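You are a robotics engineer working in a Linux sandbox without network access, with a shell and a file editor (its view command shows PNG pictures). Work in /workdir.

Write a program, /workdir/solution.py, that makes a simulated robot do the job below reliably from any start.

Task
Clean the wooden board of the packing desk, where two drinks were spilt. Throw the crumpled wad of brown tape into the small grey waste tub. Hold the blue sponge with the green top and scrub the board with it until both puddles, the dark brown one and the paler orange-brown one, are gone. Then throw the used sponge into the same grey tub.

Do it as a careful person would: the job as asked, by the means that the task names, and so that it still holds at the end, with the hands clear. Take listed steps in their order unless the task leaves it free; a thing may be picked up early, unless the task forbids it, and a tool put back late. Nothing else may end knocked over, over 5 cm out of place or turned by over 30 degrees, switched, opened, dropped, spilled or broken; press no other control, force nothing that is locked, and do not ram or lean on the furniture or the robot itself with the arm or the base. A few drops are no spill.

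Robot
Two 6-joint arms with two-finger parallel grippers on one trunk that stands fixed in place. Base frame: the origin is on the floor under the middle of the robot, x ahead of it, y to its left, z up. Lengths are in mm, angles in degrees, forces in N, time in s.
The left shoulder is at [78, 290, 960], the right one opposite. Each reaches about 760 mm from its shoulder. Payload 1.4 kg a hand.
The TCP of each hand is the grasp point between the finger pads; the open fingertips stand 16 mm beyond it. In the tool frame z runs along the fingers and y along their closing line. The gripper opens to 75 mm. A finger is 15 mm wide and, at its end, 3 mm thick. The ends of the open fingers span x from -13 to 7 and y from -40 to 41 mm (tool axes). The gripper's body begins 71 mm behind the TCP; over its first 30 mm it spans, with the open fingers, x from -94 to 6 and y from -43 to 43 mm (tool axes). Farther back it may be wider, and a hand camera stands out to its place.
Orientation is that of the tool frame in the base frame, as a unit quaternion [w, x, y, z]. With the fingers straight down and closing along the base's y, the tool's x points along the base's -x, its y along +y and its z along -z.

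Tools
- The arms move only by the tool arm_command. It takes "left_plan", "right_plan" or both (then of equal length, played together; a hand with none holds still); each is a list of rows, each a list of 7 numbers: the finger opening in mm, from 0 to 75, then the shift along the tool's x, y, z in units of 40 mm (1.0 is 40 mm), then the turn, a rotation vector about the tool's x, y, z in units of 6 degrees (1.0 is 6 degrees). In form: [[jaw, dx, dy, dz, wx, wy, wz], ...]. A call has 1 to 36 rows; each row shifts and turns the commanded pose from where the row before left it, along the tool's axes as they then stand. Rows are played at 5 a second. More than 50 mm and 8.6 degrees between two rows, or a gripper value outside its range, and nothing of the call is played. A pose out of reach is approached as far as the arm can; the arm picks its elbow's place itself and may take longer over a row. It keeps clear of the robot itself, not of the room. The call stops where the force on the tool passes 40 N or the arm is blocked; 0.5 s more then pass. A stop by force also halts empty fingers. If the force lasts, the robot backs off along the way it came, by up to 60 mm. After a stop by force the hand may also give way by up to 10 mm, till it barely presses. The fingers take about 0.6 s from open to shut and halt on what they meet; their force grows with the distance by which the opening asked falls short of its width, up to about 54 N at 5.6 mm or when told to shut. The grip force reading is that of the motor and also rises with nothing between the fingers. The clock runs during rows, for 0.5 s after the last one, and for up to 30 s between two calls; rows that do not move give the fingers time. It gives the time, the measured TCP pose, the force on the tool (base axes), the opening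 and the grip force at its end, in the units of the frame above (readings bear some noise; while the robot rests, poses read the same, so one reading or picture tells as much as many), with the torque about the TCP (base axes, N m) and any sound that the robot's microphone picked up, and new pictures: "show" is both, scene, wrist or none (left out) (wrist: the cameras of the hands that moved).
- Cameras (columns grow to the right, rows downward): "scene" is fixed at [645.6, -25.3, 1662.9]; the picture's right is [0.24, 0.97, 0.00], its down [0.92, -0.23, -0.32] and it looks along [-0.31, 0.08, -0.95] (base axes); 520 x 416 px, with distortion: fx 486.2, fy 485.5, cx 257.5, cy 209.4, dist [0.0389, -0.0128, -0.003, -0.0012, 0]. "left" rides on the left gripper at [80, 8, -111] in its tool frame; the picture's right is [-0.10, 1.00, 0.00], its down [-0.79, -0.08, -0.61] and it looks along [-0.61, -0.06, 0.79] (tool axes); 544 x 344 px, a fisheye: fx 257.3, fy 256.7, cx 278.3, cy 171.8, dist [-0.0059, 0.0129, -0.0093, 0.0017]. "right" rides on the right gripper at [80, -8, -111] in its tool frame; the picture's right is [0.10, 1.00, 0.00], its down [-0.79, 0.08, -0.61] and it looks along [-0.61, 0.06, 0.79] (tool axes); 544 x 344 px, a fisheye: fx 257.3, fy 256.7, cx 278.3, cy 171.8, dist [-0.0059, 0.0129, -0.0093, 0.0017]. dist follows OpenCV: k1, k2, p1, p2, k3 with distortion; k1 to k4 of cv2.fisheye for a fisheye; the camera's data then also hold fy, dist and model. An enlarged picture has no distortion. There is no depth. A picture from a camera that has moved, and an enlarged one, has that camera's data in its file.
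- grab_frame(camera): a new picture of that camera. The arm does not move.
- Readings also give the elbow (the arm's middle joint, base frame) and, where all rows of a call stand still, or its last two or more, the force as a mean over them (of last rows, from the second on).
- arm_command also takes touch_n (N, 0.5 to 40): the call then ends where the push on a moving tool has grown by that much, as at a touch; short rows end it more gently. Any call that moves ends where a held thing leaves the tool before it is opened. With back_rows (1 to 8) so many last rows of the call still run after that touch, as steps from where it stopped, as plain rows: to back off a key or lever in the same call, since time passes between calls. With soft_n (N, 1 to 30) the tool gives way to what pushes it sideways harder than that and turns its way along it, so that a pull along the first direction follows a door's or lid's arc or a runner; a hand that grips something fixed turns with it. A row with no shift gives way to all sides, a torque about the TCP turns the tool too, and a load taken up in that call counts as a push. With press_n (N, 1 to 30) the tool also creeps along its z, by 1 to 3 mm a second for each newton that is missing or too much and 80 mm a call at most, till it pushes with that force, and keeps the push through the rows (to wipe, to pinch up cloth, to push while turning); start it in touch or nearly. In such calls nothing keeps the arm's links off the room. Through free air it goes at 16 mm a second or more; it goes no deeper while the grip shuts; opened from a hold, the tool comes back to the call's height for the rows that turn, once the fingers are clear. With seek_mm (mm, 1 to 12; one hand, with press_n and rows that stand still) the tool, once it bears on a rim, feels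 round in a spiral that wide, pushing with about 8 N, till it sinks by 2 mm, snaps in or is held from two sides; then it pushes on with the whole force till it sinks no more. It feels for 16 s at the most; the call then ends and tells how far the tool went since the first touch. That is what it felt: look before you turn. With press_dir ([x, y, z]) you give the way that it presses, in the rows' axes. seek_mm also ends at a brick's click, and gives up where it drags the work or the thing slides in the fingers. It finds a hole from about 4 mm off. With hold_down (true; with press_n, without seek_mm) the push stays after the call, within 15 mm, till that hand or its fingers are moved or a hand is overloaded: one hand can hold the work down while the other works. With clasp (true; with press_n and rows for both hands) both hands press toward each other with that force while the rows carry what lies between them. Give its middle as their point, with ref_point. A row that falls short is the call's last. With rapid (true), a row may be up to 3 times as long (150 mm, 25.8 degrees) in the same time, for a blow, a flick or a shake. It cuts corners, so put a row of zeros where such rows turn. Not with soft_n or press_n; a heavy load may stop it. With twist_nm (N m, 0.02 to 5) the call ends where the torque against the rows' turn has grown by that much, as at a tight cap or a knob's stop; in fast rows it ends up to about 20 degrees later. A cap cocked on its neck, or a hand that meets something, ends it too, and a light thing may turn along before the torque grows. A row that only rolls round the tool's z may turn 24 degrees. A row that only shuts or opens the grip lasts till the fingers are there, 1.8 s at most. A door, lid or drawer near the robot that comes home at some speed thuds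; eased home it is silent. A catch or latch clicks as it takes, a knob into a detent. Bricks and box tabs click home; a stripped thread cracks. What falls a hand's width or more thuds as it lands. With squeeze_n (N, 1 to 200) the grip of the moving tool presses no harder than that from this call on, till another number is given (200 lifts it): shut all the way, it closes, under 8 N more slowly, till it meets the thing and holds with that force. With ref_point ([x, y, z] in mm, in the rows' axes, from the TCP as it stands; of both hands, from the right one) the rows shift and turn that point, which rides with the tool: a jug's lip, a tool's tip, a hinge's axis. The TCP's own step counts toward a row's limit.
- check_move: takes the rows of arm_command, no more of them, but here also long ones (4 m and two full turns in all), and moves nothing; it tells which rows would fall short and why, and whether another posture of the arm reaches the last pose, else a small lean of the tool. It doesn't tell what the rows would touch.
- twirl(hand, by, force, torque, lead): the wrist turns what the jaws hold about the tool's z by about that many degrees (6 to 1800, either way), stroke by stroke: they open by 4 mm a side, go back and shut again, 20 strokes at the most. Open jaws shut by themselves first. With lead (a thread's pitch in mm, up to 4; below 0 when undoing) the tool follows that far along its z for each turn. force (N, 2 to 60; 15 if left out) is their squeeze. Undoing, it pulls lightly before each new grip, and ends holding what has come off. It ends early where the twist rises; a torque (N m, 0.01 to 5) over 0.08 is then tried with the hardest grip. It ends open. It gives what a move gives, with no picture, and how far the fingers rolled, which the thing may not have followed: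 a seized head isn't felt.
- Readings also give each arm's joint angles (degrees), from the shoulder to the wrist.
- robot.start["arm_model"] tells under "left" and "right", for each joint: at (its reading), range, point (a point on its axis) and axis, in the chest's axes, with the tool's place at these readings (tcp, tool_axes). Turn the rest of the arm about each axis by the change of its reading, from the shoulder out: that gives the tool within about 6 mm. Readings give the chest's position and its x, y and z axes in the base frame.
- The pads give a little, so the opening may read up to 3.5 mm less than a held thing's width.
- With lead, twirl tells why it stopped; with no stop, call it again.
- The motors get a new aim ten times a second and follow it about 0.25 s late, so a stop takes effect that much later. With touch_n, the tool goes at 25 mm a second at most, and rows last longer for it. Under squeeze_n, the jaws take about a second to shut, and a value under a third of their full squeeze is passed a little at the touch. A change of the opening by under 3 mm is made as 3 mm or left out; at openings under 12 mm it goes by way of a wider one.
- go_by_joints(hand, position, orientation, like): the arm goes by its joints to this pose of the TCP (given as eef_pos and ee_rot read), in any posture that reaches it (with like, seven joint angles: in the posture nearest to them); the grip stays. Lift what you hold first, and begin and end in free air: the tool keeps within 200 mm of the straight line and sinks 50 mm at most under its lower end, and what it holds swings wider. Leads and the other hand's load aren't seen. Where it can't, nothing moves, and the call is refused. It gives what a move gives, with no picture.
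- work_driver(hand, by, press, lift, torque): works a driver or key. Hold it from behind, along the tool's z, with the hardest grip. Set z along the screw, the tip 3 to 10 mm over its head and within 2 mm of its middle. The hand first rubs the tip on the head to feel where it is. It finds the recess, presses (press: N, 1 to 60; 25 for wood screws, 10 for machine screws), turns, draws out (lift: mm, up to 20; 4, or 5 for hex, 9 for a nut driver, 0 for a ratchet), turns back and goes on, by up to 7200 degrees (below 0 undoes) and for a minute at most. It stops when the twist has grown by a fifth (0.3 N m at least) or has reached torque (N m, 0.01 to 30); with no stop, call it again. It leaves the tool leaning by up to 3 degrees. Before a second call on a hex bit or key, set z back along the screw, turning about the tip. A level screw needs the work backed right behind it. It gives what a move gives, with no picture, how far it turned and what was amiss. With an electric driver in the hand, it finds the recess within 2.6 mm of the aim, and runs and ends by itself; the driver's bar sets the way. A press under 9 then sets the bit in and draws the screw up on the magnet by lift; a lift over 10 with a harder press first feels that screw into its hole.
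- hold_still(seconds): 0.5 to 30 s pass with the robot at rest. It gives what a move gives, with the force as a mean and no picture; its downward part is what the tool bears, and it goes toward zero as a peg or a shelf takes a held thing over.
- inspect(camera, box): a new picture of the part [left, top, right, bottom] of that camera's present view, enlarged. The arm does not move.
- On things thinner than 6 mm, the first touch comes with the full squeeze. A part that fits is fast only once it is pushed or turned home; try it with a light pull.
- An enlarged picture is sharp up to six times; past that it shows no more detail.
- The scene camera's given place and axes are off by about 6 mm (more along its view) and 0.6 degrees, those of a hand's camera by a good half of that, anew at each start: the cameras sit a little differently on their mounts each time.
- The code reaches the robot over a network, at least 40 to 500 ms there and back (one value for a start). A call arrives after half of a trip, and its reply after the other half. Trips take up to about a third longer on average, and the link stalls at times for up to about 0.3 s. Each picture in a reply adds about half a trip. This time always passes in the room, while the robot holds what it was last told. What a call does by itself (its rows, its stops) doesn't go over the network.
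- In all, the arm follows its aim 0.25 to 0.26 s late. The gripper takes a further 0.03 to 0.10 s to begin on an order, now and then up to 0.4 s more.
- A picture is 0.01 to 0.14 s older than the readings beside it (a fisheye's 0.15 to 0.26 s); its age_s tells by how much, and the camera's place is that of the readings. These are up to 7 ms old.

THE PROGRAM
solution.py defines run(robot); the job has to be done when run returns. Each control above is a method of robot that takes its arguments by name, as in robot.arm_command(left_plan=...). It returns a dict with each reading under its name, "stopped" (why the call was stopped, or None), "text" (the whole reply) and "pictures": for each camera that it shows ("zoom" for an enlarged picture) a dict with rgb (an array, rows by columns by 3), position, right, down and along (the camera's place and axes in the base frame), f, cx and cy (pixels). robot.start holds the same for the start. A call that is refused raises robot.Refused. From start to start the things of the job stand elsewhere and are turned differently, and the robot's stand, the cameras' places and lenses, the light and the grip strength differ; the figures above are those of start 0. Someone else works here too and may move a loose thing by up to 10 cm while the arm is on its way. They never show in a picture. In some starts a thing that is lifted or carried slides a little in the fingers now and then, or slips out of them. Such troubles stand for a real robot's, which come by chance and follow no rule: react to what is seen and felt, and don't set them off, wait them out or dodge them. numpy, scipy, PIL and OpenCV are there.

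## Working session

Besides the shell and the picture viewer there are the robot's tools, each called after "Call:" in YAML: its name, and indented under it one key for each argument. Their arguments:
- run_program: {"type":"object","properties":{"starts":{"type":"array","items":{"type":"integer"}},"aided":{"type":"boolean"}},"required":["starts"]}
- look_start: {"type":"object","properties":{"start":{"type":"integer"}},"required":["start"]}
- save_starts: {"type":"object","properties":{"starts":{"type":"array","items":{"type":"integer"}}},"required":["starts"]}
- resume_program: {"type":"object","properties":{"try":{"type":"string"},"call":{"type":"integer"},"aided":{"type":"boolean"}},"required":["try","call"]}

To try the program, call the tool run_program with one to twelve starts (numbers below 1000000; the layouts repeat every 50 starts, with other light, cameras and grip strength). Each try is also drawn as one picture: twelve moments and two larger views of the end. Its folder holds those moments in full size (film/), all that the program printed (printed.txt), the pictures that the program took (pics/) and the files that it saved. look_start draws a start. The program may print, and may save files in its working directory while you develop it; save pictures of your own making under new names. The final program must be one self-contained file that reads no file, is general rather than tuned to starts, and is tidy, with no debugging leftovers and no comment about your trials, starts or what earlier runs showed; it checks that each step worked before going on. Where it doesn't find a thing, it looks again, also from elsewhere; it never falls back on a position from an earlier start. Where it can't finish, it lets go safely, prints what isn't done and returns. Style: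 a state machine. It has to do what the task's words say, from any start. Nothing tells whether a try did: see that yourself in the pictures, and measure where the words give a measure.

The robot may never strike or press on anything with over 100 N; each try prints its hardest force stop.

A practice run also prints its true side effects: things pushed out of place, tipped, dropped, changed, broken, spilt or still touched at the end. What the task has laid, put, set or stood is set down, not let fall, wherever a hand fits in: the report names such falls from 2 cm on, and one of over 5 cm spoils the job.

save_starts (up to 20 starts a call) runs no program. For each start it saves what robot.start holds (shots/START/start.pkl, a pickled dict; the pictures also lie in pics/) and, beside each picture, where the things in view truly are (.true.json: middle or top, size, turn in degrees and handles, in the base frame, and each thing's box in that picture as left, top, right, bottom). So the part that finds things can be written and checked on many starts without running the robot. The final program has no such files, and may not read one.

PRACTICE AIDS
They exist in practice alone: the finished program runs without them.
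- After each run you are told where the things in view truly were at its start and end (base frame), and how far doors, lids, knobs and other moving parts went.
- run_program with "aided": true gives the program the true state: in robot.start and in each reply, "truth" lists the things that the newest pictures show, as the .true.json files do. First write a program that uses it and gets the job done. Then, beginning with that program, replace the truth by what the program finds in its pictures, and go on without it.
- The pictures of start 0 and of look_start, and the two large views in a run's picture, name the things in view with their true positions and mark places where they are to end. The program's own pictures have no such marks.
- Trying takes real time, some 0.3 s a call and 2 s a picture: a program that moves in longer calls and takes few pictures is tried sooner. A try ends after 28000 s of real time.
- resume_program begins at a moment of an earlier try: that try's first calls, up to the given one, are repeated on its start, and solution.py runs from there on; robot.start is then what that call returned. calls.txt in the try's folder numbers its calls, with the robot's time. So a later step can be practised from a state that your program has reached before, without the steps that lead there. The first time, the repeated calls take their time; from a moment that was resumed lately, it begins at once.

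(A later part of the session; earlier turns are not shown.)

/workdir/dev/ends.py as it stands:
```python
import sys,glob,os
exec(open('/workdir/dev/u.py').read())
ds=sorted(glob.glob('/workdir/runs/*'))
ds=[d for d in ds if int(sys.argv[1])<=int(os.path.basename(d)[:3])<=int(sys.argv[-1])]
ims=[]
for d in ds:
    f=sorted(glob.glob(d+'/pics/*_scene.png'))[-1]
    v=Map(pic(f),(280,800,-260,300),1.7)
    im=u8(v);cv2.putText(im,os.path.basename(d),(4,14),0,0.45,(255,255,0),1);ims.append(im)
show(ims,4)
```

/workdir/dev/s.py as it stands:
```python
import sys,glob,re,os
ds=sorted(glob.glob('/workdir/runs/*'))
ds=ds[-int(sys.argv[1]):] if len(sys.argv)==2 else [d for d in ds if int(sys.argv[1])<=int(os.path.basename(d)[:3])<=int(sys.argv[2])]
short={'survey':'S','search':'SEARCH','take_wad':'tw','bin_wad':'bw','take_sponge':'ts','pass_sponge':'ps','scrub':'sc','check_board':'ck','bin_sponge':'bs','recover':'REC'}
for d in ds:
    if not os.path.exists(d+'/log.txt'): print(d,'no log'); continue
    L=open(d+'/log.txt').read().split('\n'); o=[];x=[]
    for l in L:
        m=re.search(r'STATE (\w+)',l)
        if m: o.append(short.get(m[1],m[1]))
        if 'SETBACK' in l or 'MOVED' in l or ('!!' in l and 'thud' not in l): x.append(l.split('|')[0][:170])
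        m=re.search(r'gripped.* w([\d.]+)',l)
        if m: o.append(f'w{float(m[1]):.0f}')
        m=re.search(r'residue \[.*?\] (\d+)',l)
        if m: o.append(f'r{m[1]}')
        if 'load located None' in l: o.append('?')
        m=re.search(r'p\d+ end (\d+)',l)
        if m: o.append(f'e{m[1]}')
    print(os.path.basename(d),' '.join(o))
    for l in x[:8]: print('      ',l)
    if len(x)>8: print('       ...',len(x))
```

Call:
run_program:
  starts: [168,200,124,125,126,127,128,129,130,131,132,133]
  aided: true

```text
start 168: the program ran to its end; ended at 348 s after 138 calls; force stops 0; side effects: none; picture: runs/042_start168/film.png
truly, at the start (base frame, mm): tape wad middle [401.0, -70.0, 760.0], turned 136.0 degrees; desk waste tub middle [530.0, -27.0, 780.0], turned 32.0 degrees; sponge middle [418.0, 131.0, 766.0]; near dust flap of the y-series carton middle [277.0, 383.0, 867.0], turned to 142.0 degrees (shut 0.0, open 150.0); y-series carton tuck flap middle [400.0, 417.0, 957.0], turned to 18.0 degrees (shut 4.0, open 90.0); y-series carton lid middle [402.0, 416.0, 904.0], turned to 100.0 degrees (shut 0.0, open 175.0); lot k pouch middle [457.0, 350.0, 772.0]; lot k pouch middle [456.0, 349.0, 763.0]; lot k pouch middle [455.0, 347.0, 754.0]; protective film middle [561.0, 243.0, 756.0], its own corners [[481.0, 204.0, 756.0], [533.0, 158.0, 756.0], [636.0, 277.0, 756.0], [584.0, 323.0, 756.0]], 100% lying open; filmed phone screen middle [559.0, 241.0, 754.0], turned -41.0 degrees; tuck-top y-series carton middle [360.0, 460.0, 801.0], turned -47.0 degrees; bare phone screen middle [620.0, 175.0, 754.0], turned -48.0 degrees; silicone work mat middle [633.0, 181.0, 751.0], turned -44.0 degrees; far dust flap of the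 y-series carton middle [442.0, 538.0, 867.0], turned to 142.0 degrees (shut 0.0, open 150.0)
truly, at the end (base frame, mm): tape wad middle [505.0, 8.0, 762.0], turned -4.0 degrees; desk waste tub middle [524.0, -24.0, 780.0], turned 28.0 degrees; sponge middle [526.0, -24.0, 780.0]; y-series carton tuck flap middle [400.0, 417.0, 957.0], turned to 18.0 degrees (shut 4.0, open 90.0); near dust flap of the y-series carton middle [277.0, 383.0, 867.0], turned to 142.0 degrees (shut 0.0, open 150.0); y-series carton lid middle [402.0, 416.0, 904.0], turned to 100.0 degrees (shut 0.0, open 175.0); tuck-top y-series carton middle [360.0, 460.0, 801.0], turned -47.0 degrees; far dust flap of the y-series carton middle [442.0, 538.0, 867.0], turned to 142.0 degrees (shut 0.0, open 150.0); lot k pouch middle [457.0, 350.0, 772.0]; lot k pouch middle [456.0, 349.0, 763.0]; ink pad middle [212.0, 523.0, 756.0], turned -45.0 degrees; lot k pouch middle [455.0, 347.0, 754.0]; rubber stamp middle [276.0, 587.0, 789.0], turned -45.0 degrees; batch card middle [360.0, 672.0, 750.0], turned -45.0 degrees; protective film middle [561.0, 243.0, 756.0], its own corners [[481.0, 204.0, 756.0], [533.0, 158.0, 756.0], [636.0, 277.0, 756.0], [584.0, 323.0, 756.0]], 100% lying open; filmed phone screen middle [559.0, 241.0, 754.0], turned -41.0 degrees
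truly, parts that move: near dust flap of the y-series carton turns from 0 (shut) to 150 (open) degrees: 142 at the start, 142 to 142 on the way, 142 at the end; y-series carton tuck flap turns from 4 (shut) to 90 (open) degrees: 18 at the start, 18 to 18 on the way, 18 at the end; y-series carton lid turns from 0 (shut) to 175 (open) degrees: 100 at the start, 100 to 100 on the way, 100 at the end; far dust flap of the y-series carton turns from 0 (shut) to 150 (open) degrees: 142 at the start, 142 to 142 on the way, 142 at the end; contact bar turns from 0 (shut) to 110 (open) degrees: 110 at the start, 110 to 110 on the way, 110 at the end
Done.

start 200: the program ran to its end; ended at 407 s after 202 calls; force stops 0; side effects: none; picture: runs/042_start200/film.png
truly, at the start (base frame, mm): tape wad middle [454.0, -76.0, 760.0], turned 140.0 degrees; desk waste tub middle [542.0, -18.0, 780.0], turned -50.0 degrees; sponge middle [402.0, 207.0, 766.0]; near dust flap of the y-series carton middle [313.0, 419.0, 867.0], turned to 142.0 degrees (shut 0.0, open 150.0); y-series carton tuck flap middle [436.0, 452.0, 957.0], turned to 18.0 degrees (shut 4.0, open 90.0); y-series carton lid middle [437.0, 451.0, 904.0], turned to 100.0 degrees (shut 0.0, open 175.0); lot k pouch middle [493.0, 385.0, 772.0]; lot k pouch middle [492.0, 384.0, 763.0]; lot k pouch middle [490.0, 382.0, 754.0]; protective film middle [597.0, 278.0, 756.0], its own corners [[516.0, 239.0, 756.0], [568.0, 194.0, 756.0], [672.0, 313.0, 756.0], [620.0, 358.0, 756.0]], 100% lying open; filmed phone screen middle [594.0, 276.0, 754.0], turned -41.0 degrees; tuck-top y-series carton middle [396.0, 495.0, 801.0], turned -47.0 degrees; bare phone screen middle [655.0, 210.0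, 754.0], turned -48.0 degrees
truly, at the end (base frame, mm): tape wad middle [521.0, -1.0, 765.0], turned 177.0 degrees; desk waste tub middle [541.0, -18.0, 780.0], turned -51.0 degrees; sponge middle [544.0, -22.0, 782.0]; near dust flap of the y-series carton middle [313.0, 419.0, 867.0], turned to 142.0 degrees (shut 0.0, open 150.0); y-series carton lid middle [437.0, 451.0, 904.0], turned to 100.0 degrees (shut 0.0, open 175.0); tuck-top y-series carton middle [396.0, 495.0, 801.0], turned -47.0 degrees; lot k pouch middle [493.0, 385.0, 772.0]; lot k pouch middle [492.0, 384.0, 763.0]; lot k pouch middle [490.0, 382.0, 754.0]; protective film middle [597.0, 278.0, 756.0], its own corners [[516.0, 239.0, 756.0], [568.0, 194.0, 756.0], [672.0, 313.0, 756.0], [620.0, 358.0, 756.0]], 100% lying open; filmed phone screen middle [594.0, 276.0, 754.0], turned -41.0 degrees
truly, parts that move: near dust flap of the y-series carton turns from 0 (shut) to 150 (open) degrees: 142 at the start, 142 to 142 on the way, 142 at the end; y-series carton tuck flap turns from 4 (shut) to 90 (open) degrees: 18 at the start, 18 to 18 on the way, 18 at the end; y-series carton lid turns from 0 (shut) to 175 (open) degrees: 100 at the start, 100 to 100 on the way, 100 at the end; far dust flap of the y-series carton turns from 0 (shut) to 150 (open) degrees: 142 at the start, 142 to 142 on the way, 142 at the end; contact bar turns from 0 (shut) to 110 (open) degrees: 110 at the start, 110 to 110 on the way, 110 at the end; tester switch turns from -12 (shut) to 12 (open) degrees: -12 at the start, -12 to -12 on the way, -12 at the end; test key slides from 0 (shut) to 2 (open) mm: -0 at the start, -0 to -0 on the way, -0 at the end; kitchen scale tare button slides from 0 (shut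) to 2 (open) mm: -0 at the start, -0 to -0 on the way, -0 at the end
bin_wad: the right hand is empty
Done.

start 124: the program ran to its end; ended at 311 s after 141 calls; force stops 0; side effects: none; picture: runs/042_start124/film.png
truly, at the start (base frame, mm): tape wad middle [559.0, -62.0, 760.0], turned 129.0 degrees; desk waste tub middle [673.0, 13.0, 780.0], turned -41.0 degrees; sponge middle [591.0, 122.0, 766.0]; near dust flap of the y-series carton middle [383.0, 419.0, 867.0], turned to 142.0 degrees (shut 0.0, open 150.0); y-series carton tuck flap middle [507.0, 452.0, 957.0], turned to 18.0 degrees (shut 4.0, open 90.0); y-series carton lid middle [508.0, 451.0, 904.0], turned to 100.0 degrees (shut 0.0, open 175.0)
truly, at the end (base frame, mm): tape wad middle [716.0, 17.0, 762.0], turned 20.0 degrees; desk waste tub middle [673.0, 13.0, 780.0], turned -41.0 degrees; sponge middle [664.0, 18.0, 779.0]; tuck-top y-series carton middle [466.0, 495.0, 801.0], turned -47.0 degrees; lot k pouch middle [563.0, 385.0, 772.0]; lot k pouch middle [562.0, 384.0, 763.0]; lot k pouch middle [561.0, 382.0, 754.0]
truly, parts that move: near dust flap of the y-series carton turns from 0 (shut) to 150 (open) degrees: 142 at the start, 142 to 142 on the way, 142 at the end; y-series carton tuck flap turns from 4 (shut) to 90 (open) degrees: 18 at the start, 18 to 18 on the way, 18 at the end; y-series carton lid turns from 0 (shut) to 175 (open) degrees: 100 at the start, 100 to 100 on the way, 100 at the end; far dust flap of the y-series carton turns from 0 (shut) to 150 (open) degrees: 142 at the start, 142 to 142 on the way, 142 at the end; contact bar turns from 0 (shut) to 110 (open) degrees: 110 at the start, 110 to 110 on the way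, 110 at the end; tester switch turns from -12 (shut) to 12 (open) degrees: -12 at the start, -12 to -12 on the way, -12 at the end; test key slides from 0 (shut) to 2 (open) mm: -0 at the start, -0 to -0 on the way, -0 at the end
Done.

start 125: the program ran to its end; ended at 296 s after 132 calls; force stops 0; side effects: none; picture: runs/042_start125/film.png
truly, at the start (base frame, mm): tape wad middle [507.0, -85.0, 760.0], turned 8.0 degrees; desk waste tub middle [552.0, 0.0, 780.0], turned 45.0 degrees; sponge middle [364.0, 147.0, 766.0]; near dust flap of the y-series carton middle [277.0, 383.0, 867.0], turned to 142.0 degrees (shut 0.0, open 150.0); y-series carton tuck flap middle [400.0, 417.0, 957.0], turned to 18.0 degrees (shut 4.0, open 90.0); y-series carton lid middle [402.0, 416.0, 904.0], turned to 100.0 degrees (shut 0.0, open 175.0); lot k pouch middle [457.0, 350.0, 772.0]; lot k pouch middle [456.0, 349.0, 763.0]; lot k pouch middle [455.0, 347.0, 754.0]; protective film middle [561.0, 243.0, 756.0], its own corners [[481.0, 204.0, 756.0], [533.0, 158.0, 756.0], [636.0, 277.0, 756.0], [584.0, 323.0, 756.0]], 100% lying open; filmed phone screen middle [559.0, 241.0, 754.0], turned -41.0 degrees; tuck-top y-series carton middle [360.0, 460.0, 801.0], turned -47.0 degrees; bare phone screen middle [620.0, 175.0, 754.0], turned -48.0 degrees; silicone work mat middle [633.0, 181.0, 751.0], turned -44.0 degrees
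truly, at the end (base frame, mm): tape wad middle [586.0, -6.0, 761.0], turned 136.0 degrees; desk waste tub middle [552.0, 0.0, 780.0], turned 45.0 degrees; sponge middle [543.0, -8.0, 778.0]; y-series carton tuck flap middle [400.0, 417.0, 957.0], turned to 18.0 degrees (shut 4.0, open 90.0); y-series carton lid middle [402.0, 416.0, 904.0], turned to 100.0 degrees (shut 0.0, open 175.0); near dust flap of the y-series carton middle [277.0, 383.0, 867.0], turned to 142.0 degrees (shut 0.0, open 150.0); tuck-top y-series carton middle [360.0, 460.0, 801.0], turned -47.0 degrees; lot k pouch middle [457.0, 350.0, 772.0]; lot k pouch middle [456.0, 349.0, 763.0]; ink pad middle [212.0, 523.0, 756.0], turned -45.0 degrees; rubber stamp middle [276.0, 587.0, 789.0], turned -45.0 degrees; lot k pouch middle [455.0, 347.0, 754.0]; batch card middle [360.0, 672.0, 750.0], turned -45.0 degrees; protective film middle [561.0, 243.0, 756.0], its own corners [[481.0, 204.0, 756.0], [533.0, 158.0, 756.0], [636.0, 277.0, 756.0], [584.0, 323.0, 756.0]], 100% lying open; filmed phone screen middle [559.0, 241.0, 754.0], turned -41.0 degrees; kitchen scale tare button middle [628.0, 495.0, 769.0], slid to -0.0 (shut 0.0, open 2.0)
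truly, parts that move: near dust flap of the y-series carton turns from 0 (shut) to 150 (open) degrees: 142 at the start, 142 to 142 on the way, 142 at the end; y-series carton tuck flap turns from 4 (shut) to 90 (open) degrees: 18 at the start, 18 to 18 on the way, 18 at the end; y-series carton lid turns from 0 (shut) to 175 (open) degrees: 100 at the start, 100 to 100 on the way, 100 at the end; far dust flap of the y-series carton turns from 0 (shut) to 150 (open) degrees: 142 at the start, 142 to 142 on the way, 142 at the end; contact bar turns from 0 (shut) to 110 (open) degrees: 110 at the start, 110 to 110 on the way, 110 at the end; kitchen scale tare button slides from 0 (shut) to 2 (open) mm: -0 at the start, -0 to -0 on the way, -0 at the end
Done.

start 126: the program ran to its end; ended at 354 s after 133 calls; force stops 0; side effects: none; picture: runs/042_start126/film.png
truly, at the start (base frame, mm): tape wad middle [456.0, 1.0, 760.0], turned 26.0 degrees; desk waste tub middle [568.0, 21.0, 780.0], turned -133.0 degrees; sponge middle [370.0, 205.0, 766.0]; near dust flap of the y-series carton middle [312.0, 419.0, 867.0], turned to 142.0 degrees (shut 0.0, open 150.0); y-series carton tuck flap middle [436.0, 452.0, 957.0], turned to 18.0 degrees (shut 4.0, open 90.0); y-series carton lid middle [437.0, 451.0, 904.0], turned to 100.0 degrees (shut 0.0, open 175.0); lot k pouch middle [493.0, 385.0, 772.0]; lot k pouch middle [492.0, 384.0, 763.0]; lot k pouch middle [490.0, 382.0, 754.0]; protective film middle [597.0, 278.0, 756.0], its own corners [[516.0, 239.0, 756.0], [568.0, 194.0, 756.0], [672.0, 313.0, 756.0], [619.0, 358.0, 756.0]], 100% lying open; filmed phone screen middle [594.0, 276.0, 754.0], turned -41.0 degrees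; tuck-top y-series carton middle [396.0, 495.0, 801.0], turned -47.0 degrees; bare phone screen middle [655.0, 210.0, 754.0], turned -48.0 degrees; silicone work mat middle [668.0, 216.0, 751.0], turned -44.0 degrees
truly, at the end (base frame, mm): tape wad middle [586.0, 33.0, 765.0], turned 33.0 degrees; desk waste tub middle [567.0, 21.0, 780.0], turned -133.0 degrees; sponge middle [560.0, 13.0, 783.0]; y-series carton tuck flap middle [436.0, 452.0, 957.0], turned to 18.0 degrees (shut 4.0, open 90.0); near dust flap of the y-series carton middle [312.0, 419.0, 867.0], turned to 142.0 degrees (shut 0.0, open 150.0); y-series carton lid middle [437.0, 451.0, 904.0], turned to 100.0 degrees (shut 0.0, open 175.0); tuck-top y-series carton middle [396.0, 495.0, 801.0], turned -47.0 degrees; far dust flap of the y-series carton middle [478.0, 573.0, 867.0], turned to 142.0 degrees (shut 0.0, open 150.0); lot k pouch middle [493.0, 385.0, 772.0]; ink pad middle [247.0, 559.0, 756.0], turned -45.0 degrees; lot k pouch middle [492.0, 384.0, 763.0]; lot k pouch middle [490.0, 382.0, 754.0]; rubber stamp middle [311.0, 622.0, 789.0], turned -45.0 degrees; protective film middle [597.0, 278.0, 756.0], its own corners [[516.0, 239.0, 756.0], [568.0, 194.0, 756.0], [672.0, 313.0, 756.0], [619.0, 358.0, 756.0]], 100% lying open; filmed phone screen middle [594.0, 276.0, 754.0], turned -41.0 degrees; batch card middle [396.0, 707.0, 750.0], turned -45.0 degrees
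truly, parts that move: near dust flap of the y-series carton turns from 0 (shut) to 150 (open) degrees: 142 at the start, 142 to 142 on the way, 142 at the end; y-series carton tuck flap turns from 4 (shut) to 90 (open) degrees: 18 at the start, 18 to 18 on the way, 18 at the end; y-series carton lid turns from 0 (shut) to 175 (open) degrees: 100 at the start, 100 to 100 on the way, 100 at the end; far dust flap of the y-series carton turns from 0 (shut) to 150 (open) degrees: 142 at the start, 142 to 142 on the way, 142 at the end; contact bar turns from 0 (shut) to 110 (open) degrees: 110 at the start, 110 to 110 on the way, 110 at the end
Done.

start 127: the program ran to its end; ended at 296 s after 148 calls; force stops 0; side effects: none; picture: runs/042_start127/film.png
truly, at the start (base frame, mm): tape wad middle [490.0, -87.0, 760.0], turned 144.0 degrees; desk waste tub middle [587.0, 36.0, 780.0], turned 45.0 degrees; sponge middle [485.0, 146.0, 766.0]; near dust flap of the y-series carton middle [312.0, 419.0, 867.0], turned to 142.0 degrees (shut 0.0, open 150.0); y-series carton tuck flap middle [436.0, 452.0, 957.0], turned to 18.0 degrees (shut 4.0, open 90.0); y-series carton lid middle [437.0, 451.0, 904.0], turned to 100.0 degrees (shut 0.0, open 175.0); lot k pouch middle [493.0, 385.0, 772.0]; lot k pouch middle [492.0, 384.0, 763.0]; lot k pouch middle [490.0, 382.0, 754.0]; protective film middle [597.0, 278.0, 756.0], its own corners [[516.0, 239.0, 756.0], [568.0, 194.0, 756.0], [672.0, 313.0, 756.0], [619.0, 358.0, 756.0]], 100% lying open; filmed phone screen middle [594.0, 276.0, 754.0], turned -41.0 degrees; tuck-top y-series carton middle [396.0, 495.0, 801.0], turned -47.0 degrees; bare phone screen middle [655.0, 210.0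, 754.0], turned -48.0 degrees; silicone work mat middle [668.0, 216.0, 751.0], turned -44.0 degrees
truly, at the end (base frame, mm): tape wad middle [595.0, 58.0, 764.0], turned -144.0 degrees; desk waste tub middle [591.0, 37.0, 780.0], turned 48.0 degrees; sponge middle [593.0, 36.0, 781.0]; near dust flap of the y-series carton middle [312.0, 419.0, 867.0], turned to 142.0 degrees (shut 0.0, open 150.0); y-series carton tuck flap middle [436.0, 452.0, 957.0], turned to 18.0 degrees (shut 4.0, open 90.0); y-series carton lid middle [437.0, 451.0, 904.0], turned to 100.0 degrees (shut 0.0, open 175.0); tuck-top y-series carton middle [396.0, 495.0, 801.0], turned -47.0 degrees; far dust flap of the y-series carton middle [478.0, 573.0, 867.0], turned to 142.0 degrees (shut 0.0, open 150.0); lot k pouch middle [493.0, 385.0, 772.0]; lot k pouch middle [492.0, 384.0, 763.0]; lot k pouch middle [490.0, 382.0, 754.0]; protective film middle [597.0, 278.0, 756.0], its own corners [[516.0, 239.0, 756.0], [568.0, 194.0, 756.0], [672.0, 313.0, 756.0], [619.0, 358.0, 756.0]], 100% lying open; filmed phone screen middle [594.0, 276.0, 754.0], turned -41.0 degrees; batch card middle [396.0, 707.0, 750.0], turned -45.0 degrees
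truly, parts that move: near dust flap of the y-series carton turns from 0 (shut) to 150 (open) degrees: 142 at the start, 142 to 142 on the way, 142 at the end; y-series carton tuck flap turns from 4 (shut) to 90 (open) degrees: 18 at the start, 18 to 18 on the way, 18 at the end; y-series carton lid turns from 0 (shut) to 175 (open) degrees: 100 at the start, 100 to 100 on the way, 100 at the end; far dust flap of the y-series carton turns from 0 (shut) to 150 (open) degrees: 142 at the start, 142 to 142 on the way, 142 at the end; contact bar turns from 0 (shut) to 110 (open) degrees: 110 at the start, 110 to 110 on the way, 110 at the end; test key slides from 0 (shut) to 2 (open) mm: -0 at the start, -0 to -0 on the way, -0 at the end
Done.

start 128: the program ran to its end; ended at 261 s after 108 calls; force stops 0; side effects: none; picture: runs/042_start128/film.png
truly, at the start (base frame, mm): tape wad middle [529.0, -103.0, 760.0], turned -132.0 degrees; desk waste tub middle [596.0, 24.0, 780.0], turned 143.0 degrees; sponge middle [469.0, 160.0, 766.0]; near dust flap of the y-series carton middle [312.0, 419.0, 867.0], turned to 142.0 degrees (shut 0.0, open 150.0); y-series carton tuck flap middle [436.0, 452.0, 957.0], turned to 18.0 degrees (shut 4.0, open 90.0); y-series carton lid middle [437.0, 451.0, 904.0], turned to 100.0 degrees (shut 0.0, open 175.0); lot k pouch middle [493.0, 385.0, 772.0]; lot k pouch middle [492.0, 384.0, 763.0]; lot k pouch middle [490.0, 382.0, 754.0]
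truly, at the end (base frame, mm): desk waste tub middle [596.0, 23.0, 780.0], turned 143.0 degrees; sponge middle [582.0, 25.0, 780.0]; near dust flap of the y-series carton middle [312.0, 419.0, 867.0], turned to 142.0 degrees (shut 0.0, open 150.0); y-series carton tuck flap middle [436.0, 452.0, 957.0], turned to 18.0 degrees (shut 4.0, open 90.0); y-series carton lid middle [437.0, 451.0, 904.0], turned to 100.0 degrees (shut 0.0, open 175.0); tuck-top y-series carton middle [396.0, 495.0, 801.0], turned -47.0 degrees; far dust flap of the y-series carton middle [478.0, 573.0, 867.0], turned to 142.0 degrees (shut 0.0, open 150.0); lot k pouch middle [493.0, 385.0, 772.0]; ink pad middle [247.0, 559.0, 756.0], turned -45.0 degrees; lot k pouch middle [492.0, 384.0, 763.0]; lot k pouch middle [490.0, 382.0, 754.0]; rubber stamp middle [311.0, 622.0, 789.0], turned -45.0 degrees; protective film middle [597.0, 278.0, 756.0], its own corners [[516.0, 239.0, 756.0], [568.0, 194.0, 756.0], [672.0, 313.0, 756.0], [619.0, 358.0, 756.0]], 100% lying open; filmed phone screen middle [594.0, 276.0, 754.0], turned -41.0 degrees; batch card middle [396.0, 707.0, 750.0], turned -45.0 degrees
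truly, parts that move: near dust flap of the y-series carton turns from 0 (shut) to 150 (open) degrees: 142 at the start, 142 to 142 on the way, 142 at the end; y-series carton tuck flap turns from 4 (shut) to 90 (open) degrees: 18 at the start, 18 to 18 on the way, 18 at the end; y-series carton lid turns from 0 (shut) to 175 (open) degrees: 100 at the start, 100 to 100 on the way, 100 at the end; far dust flap of the y-series carton turns from 0 (shut) to 150 (open) degrees: 142 at the start, 142 to 142 on the way, 142 at the end; tester switch turns from -12 (shut) to 12 (open) degrees: -12 at the start, -12 to -12 on the way, -12 at the end; contact bar turns from 0 (shut) to 110 (open) degrees: 110 at the start, 110 to 110 on the way, 110 at the end
Done.

start 129: the program ran to its end; ended at 355 s after 167 calls; force stops 0; side effects: none; picture: runs/042_start129/film.png
truly, at the start (base frame, mm): tape wad middle [489.0, -40.0, 760.0], turned -31.0 degrees; desk waste tub middle [622.0, 54.0, 780.0], turned -28.0 degrees; sponge middle [445.0, 256.0, 766.0]; near dust flap of the y-series carton middle [348.0, 454.0, 867.0], turned to 142.0 degrees (shut 0.0, open 150.0); y-series carton tuck flap middle [471.0, 487.0, 957.0], turned to 18.0 degrees (shut 4.0, open 90.0); y-series carton lid middle [473.0, 486.0, 904.0], turned to 100.0 degrees (shut 0.0, open 175.0); lot k pouch middle [528.0, 420.0, 772.0]; lot k pouch middle [527.0, 420.0, 763.0]; lot k pouch middle [526.0, 417.0, 754.0]; protective film middle [632.0, 313.0, 756.0], its own corners [[552.0, 274.0, 756.0], [604.0, 229.0, 756.0], [707.0, 348.0, 756.0], [655.0, 393.0, 756.0]], 100% lying open; filmed phone screen middle [629.0, 311.0, 754.0], turned -41.0 degrees
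truly, at the end (base frame, mm): tape wad middle [662.0, 88.0, 765.0], turned -22.0 degrees; desk waste tub middle [622.0, 54.0, 780.0], turned -28.0 degrees; sponge middle [614.0, 60.0, 779.0]; near dust flap of the y-series carton middle [348.0, 454.0, 867.0], turned to 142.0 degrees (shut 0.0, open 150.0); y-series carton tuck flap middle [471.0, 487.0, 957.0], turned to 18.0 degrees (shut 4.0, open 90.0); y-series carton lid middle [473.0, 486.0, 904.0], turned to 100.0 degrees (shut 0.0, open 175.0); tuck-top y-series carton middle [431.0, 530.0, 801.0], turned -47.0 degrees; ink pad middle [283.0, 594.0, 756.0], turned -45.0 degrees; lot k pouch middle [528.0, 420.0, 772.0]; lot k pouch middle [527.0, 420.0, 763.0]; lot k pouch middle [526.0, 417.0, 754.0]; protective film middle [632.0, 313.0, 756.0], its own corners [[552.0, 274.0, 756.0], [604.0, 229.0, 756.0], [707.0, 348.0, 756.0], [655.0, 393.0, 756.0]], 100% lying open; filmed phone screen middle [629.0, 311.0, 754.0], turned -41.0 degrees
truly, parts that move: near dust flap of the y-series carton turns from 0 (shut) to 150 (open) degrees: 142 at the start, 142 to 142 on the way, 142 at the end; y-series carton tuck flap turns from 4 (shut) to 90 (open) degrees: 18 at the start, 18 to 18 on the way, 18 at the end; y-series carton lid turns from 0 (shut) to 175 (open) degrees: 100 at the start, 100 to 100 on the way, 100 at the end; far dust flap of the y-series carton turns from 0 (shut) to 150 (open) degrees: 142 at the start, 142 to 142 on the way, 142 at the end; contact bar turns from 0 (shut) to 110 (open) degrees: 110 at the start, 110 to 110 on the way, 110 at the end
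Done.

start 130: the program ran to its end; ended at 314 s after 138 calls; force stops 0; side effects: none; picture: runs/042_start130/film.png
truly, at the start (base frame, mm): tape wad middle [467.0, -98.0, 760.0], turned -50.0 degrees; desk waste tub middle [593.0, -32.0, 780.0], turned 48.0 degrees; sponge middle [380.0, 151.0, 766.0]; near dust flap of the y-series carton middle [312.0, 348.0, 867.0], turned to 142.0 degrees (shut 0.0, open 150.0); y-series carton tuck flap middle [436.0, 381.0, 957.0], turned to 18.0 degrees (shut 4.0, open 90.0); y-series carton lid middle [437.0, 380.0, 904.0], turned to 100.0 degrees (shut 0.0, open 175.0); lot k pouch middle [493.0, 314.0, 772.0]; lot k pouch middle [492.0, 314.0, 763.0]; lot k pouch middle [490.0, 312.0, 754.0]; tuck-top y-series carton middle [396.0, 424.0, 801.0], turned -47.0 degrees; protective film middle [597.0, 207.0, 756.0], its own corners [[516.0, 168.0, 756.0], [568.0, 123.0, 756.0], [672.0, 242.0, 756.0], [619.0, 287.0, 756.0]], 100% lying open; filmed phone screen middle [594.0, 205.0, 754.0], turned -41.0 degrees; bare phone screen middle [655.0, 140.0, 754.0], turned -48.0 degrees; far dust flap of the y-series carton middle [478.0, 502.0, 867.0], turned to 142.0 degrees (shut 0.0, open 150.0); silicone work mat middle [668.0, 145.0, 751.0], turned -44.0 degrees; ink pad middle [247.0, 488.0, 756.0], turned -45.0 degrees
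truly, at the end (base frame, mm): tape wad middle [604.0, -69.0, 761.0], turned 114.0 degrees; desk waste tub middle [593.0, -27.0, 780.0], turned 49.0 degrees; sponge middle [597.0, -29.0, 778.0]; y-series carton tuck flap middle [436.0, 381.0, 957.0], turned to 18.0 degrees (shut 4.0, open 90.0); near dust flap of the y-series carton middle [312.0, 348.0, 867.0], turned to 142.0 degrees (shut 0.0, open 150.0); y-series carton lid middle [437.0, 380.0, 904.0], turned to 100.0 degrees (shut 0.0, open 175.0); tuck-top y-series carton middle [396.0, 424.0, 801.0], turned -47.0 degrees; ink pad middle [247.0, 488.0, 756.0], turned -45.0 degrees; lot k pouch middle [493.0, 314.0, 772.0]; lot k pouch middle [492.0, 314.0, 763.0]; lot k pouch middle [490.0, 312.0, 754.0]; protective film middle [597.0, 207.0, 756.0], its own corners [[516.0, 168.0, 756.0], [568.0, 123.0, 756.0], [672.0, 242.0, 756.0], [619.0, 287.0, 756.0]], 100% lying open; filmed phone screen middle [594.0, 205.0, 754.0], turned -41.0 degrees; kitchen scale tare button middle [664.0, 459.0, 769.0], slid to -0.0 (shut 0.0, open 2.0)
truly, parts that move: near dust flap of the y-series carton turns from 0 (shut) to 150 (open) degrees: 142 at the start, 142 to 142 on the way, 142 at the end; y-series carton tuck flap turns from 4 (shut) to 90 (open) degrees: 18 at the start, 18 to 18 on the way, 18 at the end; y-series carton lid turns from 0 (shut) to 175 (open) degrees: 100 at the start, 100 to 100 on the way, 100 at the end; far dust flap of the y-series carton turns from 0 (shut) to 150 (open) degrees: 142 at the start, 142 to 142 on the way, 142 at the end; contact bar turns from 0 (shut) to 110 (open) degrees: 110 at the start, 110 to 110 on the way, 110 at the end; kitchen scale tare button slides from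 0 (shut) to 2 (open) mm: -0 at the start, -0 to -0 on the way, -0 at the end
Done.

start 131: the program ran to its end; ended at 374 s after 171 calls; force stops 0; side effects: none; picture: runs/042_start131/film.png
truly, at the start (base frame, mm): tape wad middle [628.0, -65.0, 760.0], turned -99.0 degrees; desk waste tub middle [658.0, 36.0, 780.0], turned 45.0 degrees; sponge middle [579.0, 138.0, 766.0]; near dust flap of the y-series carton middle [383.0, 419.0, 867.0], turned to 142.0 degrees (shut 0.0, open 150.0); y-series carton tuck flap middle [507.0, 452.0, 957.0], turned to 18.0 degrees (shut 4.0, open 90.0); y-series carton lid middle [508.0, 451.0, 904.0], turned to 100.0 degrees (shut 0.0, open 175.0); lot k pouch middle [563.0, 385.0, 772.0]; lot k pouch middle [562.0, 384.0, 763.0]; lot k pouch middle [561.0, 382.0, 754.0]
truly, at the end (base frame, mm): tape wad middle [705.0, 13.0, 762.0], turned -132.0 degrees; desk waste tub middle [658.0, 36.0, 780.0], turned 45.0 degrees; sponge middle [661.0, 33.0, 778.0]; near dust flap of the y-series carton middle [383.0, 419.0, 867.0], turned to 142.0 degrees (shut 0.0, open 150.0); y-series carton tuck flap middle [507.0, 452.0, 957.0], turned to 18.0 degrees (shut 4.0, open 90.0); y-series carton lid middle [508.0, 451.0, 904.0], turned to 100.0 degrees (shut 0.0, open 175.0); tuck-top y-series carton middle [466.0, 495.0, 801.0], turned -47.0 degrees; lot k pouch middle [563.0, 385.0, 772.0]; lot k pouch middle [562.0, 384.0, 763.0]; lot k pouch middle [561.0, 382.0, 754.0]
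truly, parts that move: near dust flap of the y-series carton turns from 0 (shut) to 150 (open) degrees: 142 at the start, 142 to 142 on the way, 142 at the end; y-series carton tuck flap turns from 4 (shut) to 90 (open) degrees: 18 at the start, 18 to 18 on the way, 18 at the end; y-series carton lid turns from 0 (shut) to 175 (open) degrees: 100 at the start, 100 to 100 on the way, 100 at the end; far dust flap of the y-series carton turns from 0 (shut) to 150 (open) degrees: 142 at the start, 142 to 142 on the way, 142 at the end; tester switch turns from -12 (shut) to 12 (open) degrees: -12 at the start, -12 to -12 on the way, -12 at the end; contact bar turns from 0 (shut) to 110 (open) degrees: 110 at the start, 110 to 110 on the way, 110 at the end; test key slides from 0 (shut) to 2 (open) mm: -0 at the start, -0 to -0 on the way, -0 at the end
Done.

start 132: the program ran to its end; ended at 391 s after 170 calls; force stops 0; side effects: none; picture: runs/042_start132/film.png
truly, at the start (base frame, mm): tape wad middle [467.0, 14.0, 760.0], turned -120.0 degrees; desk waste tub middle [614.0, 50.0, 780.0], turned 142.0 degrees; sponge middle [539.0, 174.0, 766.0]; near dust flap of the y-series carton middle [348.0, 454.0, 867.0], turned to 142.0 degrees (shut 0.0, open 150.0); y-series carton tuck flap middle [471.0, 488.0, 957.0], turned to 18.0 degrees (shut 4.0, open 90.0); y-series carton lid middle [472.0, 486.0, 904.0], turned to 100.0 degrees (shut 0.0, open 175.0); lot k pouch middle [528.0, 420.0, 772.0]; lot k pouch middle [527.0, 420.0, 763.0]; lot k pouch middle [525.0, 418.0, 754.0]; protective film middle [632.0, 314.0, 756.0], its own corners [[551.0, 275.0, 756.0], [604.0, 229.0, 756.0], [707.0, 348.0, 756.0], [655.0, 394.0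, 756.0]], 100% lying open; filmed phone screen middle [629.0, 311.0, 754.0], turned -41.0 degrees
truly, at the end (base frame, mm): tape wad middle [569.0, 41.0, 765.0], turned -137.0 degrees; desk waste tub middle [614.0, 50.0, 780.0], turned 142.0 degrees; sponge middle [628.0, 53.0, 778.0]; lot k pouch middle [528.0, 420.0, 772.0]; lot k pouch middle [527.0, 420.0, 763.0]; lot k pouch middle [525.0, 418.0, 754.0]; protective film middle [632.0, 314.0, 756.0], its own corners [[551.0, 275.0, 756.0], [604.0, 229.0, 756.0], [707.0, 348.0, 756.0], [655.0, 394.0, 756.0]], 100% lying open; filmed phone screen middle [629.0, 311.0, 754.0], turned -41.0 degrees
truly, parts that move: near dust flap of the y-series carton turns from 0 (shut) to 150 (open) degrees: 142 at the start, 142 to 142 on the way, 142 at the end; y-series carton tuck flap turns from 4 (shut) to 90 (open) degrees: 18 at the start, 18 to 18 on the way, 18 at the end; y-series carton lid turns from 0 (shut) to 175 (open) degrees: 100 at the start, 100 to 100 on the way, 100 at the end; far dust flap of the y-series carton turns from 0 (shut) to 150 (open) degrees: 142 at the start, 142 to 142 on the way, 142 at the end; contact bar turns from 0 (shut) to 110 (open) degrees: 110 at the start, 110 to 110 on the way, 110 at the end
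Done.

start 133: the program ran to its end; ended at 330 s after 145 calls; force stops 0; side effects: none; picture: runs/042_start133/film.png
truly, at the start (base frame, mm): tape wad middle [436.0, -98.0, 760.0], turned -164.0 degrees; desk waste tub middle [544.0, 8.0, 780.0], turned 150.0 degrees; sponge middle [381.0, 162.0, 766.0]; near dust flap of the y-series carton middle [277.0, 383.0, 867.0], turned to 142.0 degrees (shut 0.0, open 150.0); y-series carton tuck flap middle [401.0, 417.0, 957.0], turned to 18.0 degrees (shut 4.0, open 90.0); y-series carton lid middle [402.0, 415.0, 904.0], turned to 100.0 degrees (shut 0.0, open 175.0); lot k pouch middle [458.0, 350.0, 772.0]; lot k pouch middle [457.0, 349.0, 763.0]; lot k pouch middle [455.0, 347.0, 754.0]; protective film middle [561.0, 243.0, 756.0], its own corners [[481.0, 204.0, 756.0], [533.0, 158.0, 756.0], [636.0, 277.0, 756.0], [584.0, 323.0, 756.0]], 100% lying open; filmed phone screen middle [559.0, 240.0, 754.0], turned -41.0 degrees; tuck-top y-series carton middle [361.0, 460.0, 801.0], turned -47.0 degrees; bare phone screen middle [620.0, 175.0, 754.0], turned -48.0 degrees; silicone work mat middle [633.0, 180.0, 751.0], turned -44.0 degrees
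truly, at the end (base frame, mm): tape wad middle [563.0, -11.0, 765.0], turned -134.0 degrees; desk waste tub middle [544.0, 8.0, 780.0], turned 150.0 degrees; sponge middle [543.0, 3.0, 780.0]; y-series carton tuck flap middle [401.0, 417.0, 957.0], turned to 18.0 degrees (shut 4.0, open 90.0); y-series carton lid middle [402.0, 415.0, 904.0], turned to 100.0 degrees (shut 0.0, open 175.0); near dust flap of the y-series carton middle [277.0, 383.0, 867.0], turned to 142.0 degrees (shut 0.0, open 150.0); tuck-top y-series carton middle [361.0, 460.0, 801.0], turned -47.0 degrees; lot k pouch middle [458.0, 350.0, 772.0]; lot k pouch middle [457.0, 349.0, 763.0]; lot k pouch middle [455.0, 347.0, 754.0]; protective film middle [561.0, 243.0, 756.0], its own corners [[481.0, 204.0, 756.0], [533.0, 158.0, 756.0], [636.0, 277.0, 756.0], [584.0, 323.0, 756.0]], 100% lying open; filmed phone screen middle [559.0, 240.0, 754.0], turned -41.0 degrees
truly, parts that move: near dust flap of the y-series carton turns from 0 (shut) to 150 (open) degrees: 142 at the start, 142 to 142 on the way, 142 at the end; y-series carton tuck flap turns from 4 (shut) to 90 (open) degrees: 18 at the start, 18 to 18 on the way, 18 at the end; y-series carton lid turns from 0 (shut) to 175 (open) degrees: 100 at the start, 100 to 100 on the way, 100 at the end; far dust flap of the y-series carton turns from 0 (shut) to 150 (open) degrees: 142 at the start, 142 to 142 on the way, 142 at the end; contact bar turns from 0 (shut) to 110 (open) degrees: 110 at the start, 110 to 110 on the way, 110 at the end
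Done.
```

```bash
cd /workdir/dev; python3 s.py 42 42; python3 ends.py 42 42; cp ../view/a.png ../view/b.png; grep -n -A8 -m1 "STATE bin_wad" ../runs/042_start200/log.txt | cut -c1-220
```

```text
042_start124 S tw w25 bw S ts ps w30 S ts w31 sc sc ck r0 r0 bs S e0 e0
042_start125 S tw w24 bw S ts ps w34 S ts w31 sc sc ck r0 r0 bs S e0 e0
042_start126 S tw w25 bw S ts w30 sc sc ck r0 r92 sc ck r0 r0 bs S e0 e0
042_start127 S tw w25 bw S ts ps w33 S ts w32 sc sc ck r0 r0 bs bs S e0 e0
       #133 t270 p33 TUB MOVED 
042_start128 S tw w25 bw S ts w32 sc sc ck r0 r0 bs S e0 e0
042_start129 S tw w25 bw S ts ps w34 S ts w33 sc sc ck r0 r163 sc ck r0 r0 bs S e0 e0
042_start130 S tw w26 bw S ts ps w35 S ts w33 sc sc ck r0 r0 bs S e0 e0
042_start131 S tw w25 bw S ts ps w34 S ts w30 sc sc ck r0 r506 sc ck r0 r0 bs S e0 e0
         !! 28 right hand out of reach, approached as far as the arm can: row 2 (row 2: the arm is stretched; short by 6.0 mm and 4.0 degrees)
042_start132 S tw w25 bw S ts ps w34 S ts w31 sc sc ck r0 r429 sc ck r0 r0 bs S e0 e0
042_start133 S tw w25 bw S ts ps w34 S ts w34 sc sc ck r0 r0 bs S e0 e0
042_start168 S tw w25 bw S ts w32 sc sc ck r82 r0 sc sc ck r0 r0 bs S e0 e0
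       #98 t239 p25 TUB MOVED 
042_start200 S tw w32 bw REC S tw w25 bw S ts ps w35 S ts w31 sc sc ck r0 r1179 sc ck r0 r0 bs S e0 e40
       #27 t43 p7 SETBACK the right hand is empty 
17:#26 t40 p7 STATE bin_wad 
18-#26 t40 p7 drop Pose([540.2 -22.6 831.2] [30.  35.1  0. ]) |r [453.2 -85.8 754.9] [-41.7  35.1  10.8] w32.5 F[-2.8 -0.8  3.5] T:wad[452. -77. 760.]
19-#27 t43 p7 SETBACK the right hand is empty |r [449.2 -89.8 856.9] [-41.6  34.7   9.2] w0.0 F[-3.7 -3.  -2.4] T:wad[447. -80. 760.]
20-#27 t43 p7 STATE recover 
21-#31 t52 p7 let go |r [450.7 -87.6 894.8] [-41.4  34.9   9.4] w0.0 F[ 3.6  3.8 -0.4] T:wad[447. -80. 760.]
22-#31 t52 p7 STATE survey 
23-#34 t55 p9 in tub False False |r [ 270.1 -437.5  999.9] [-30.1  12.2  -0.2] w0.0 F[-3.   0.4 -3.6]
24-#34 t55 p9 survey Box([545.7 -24. ] yaw 40 foot 750.0) Box([407.3 201. ] yaw -15 foot 750.0) Box([451.2 -88.8] yaw -50 foot 750.0) <[395.8  49. ] [ 618.5 -142.3]> |r [ 270.1 -437.5  999.9] [-30.1  12.2  -0.2] w0.0 F[-
25-#34 t55 p9 STATE take_wad 
```

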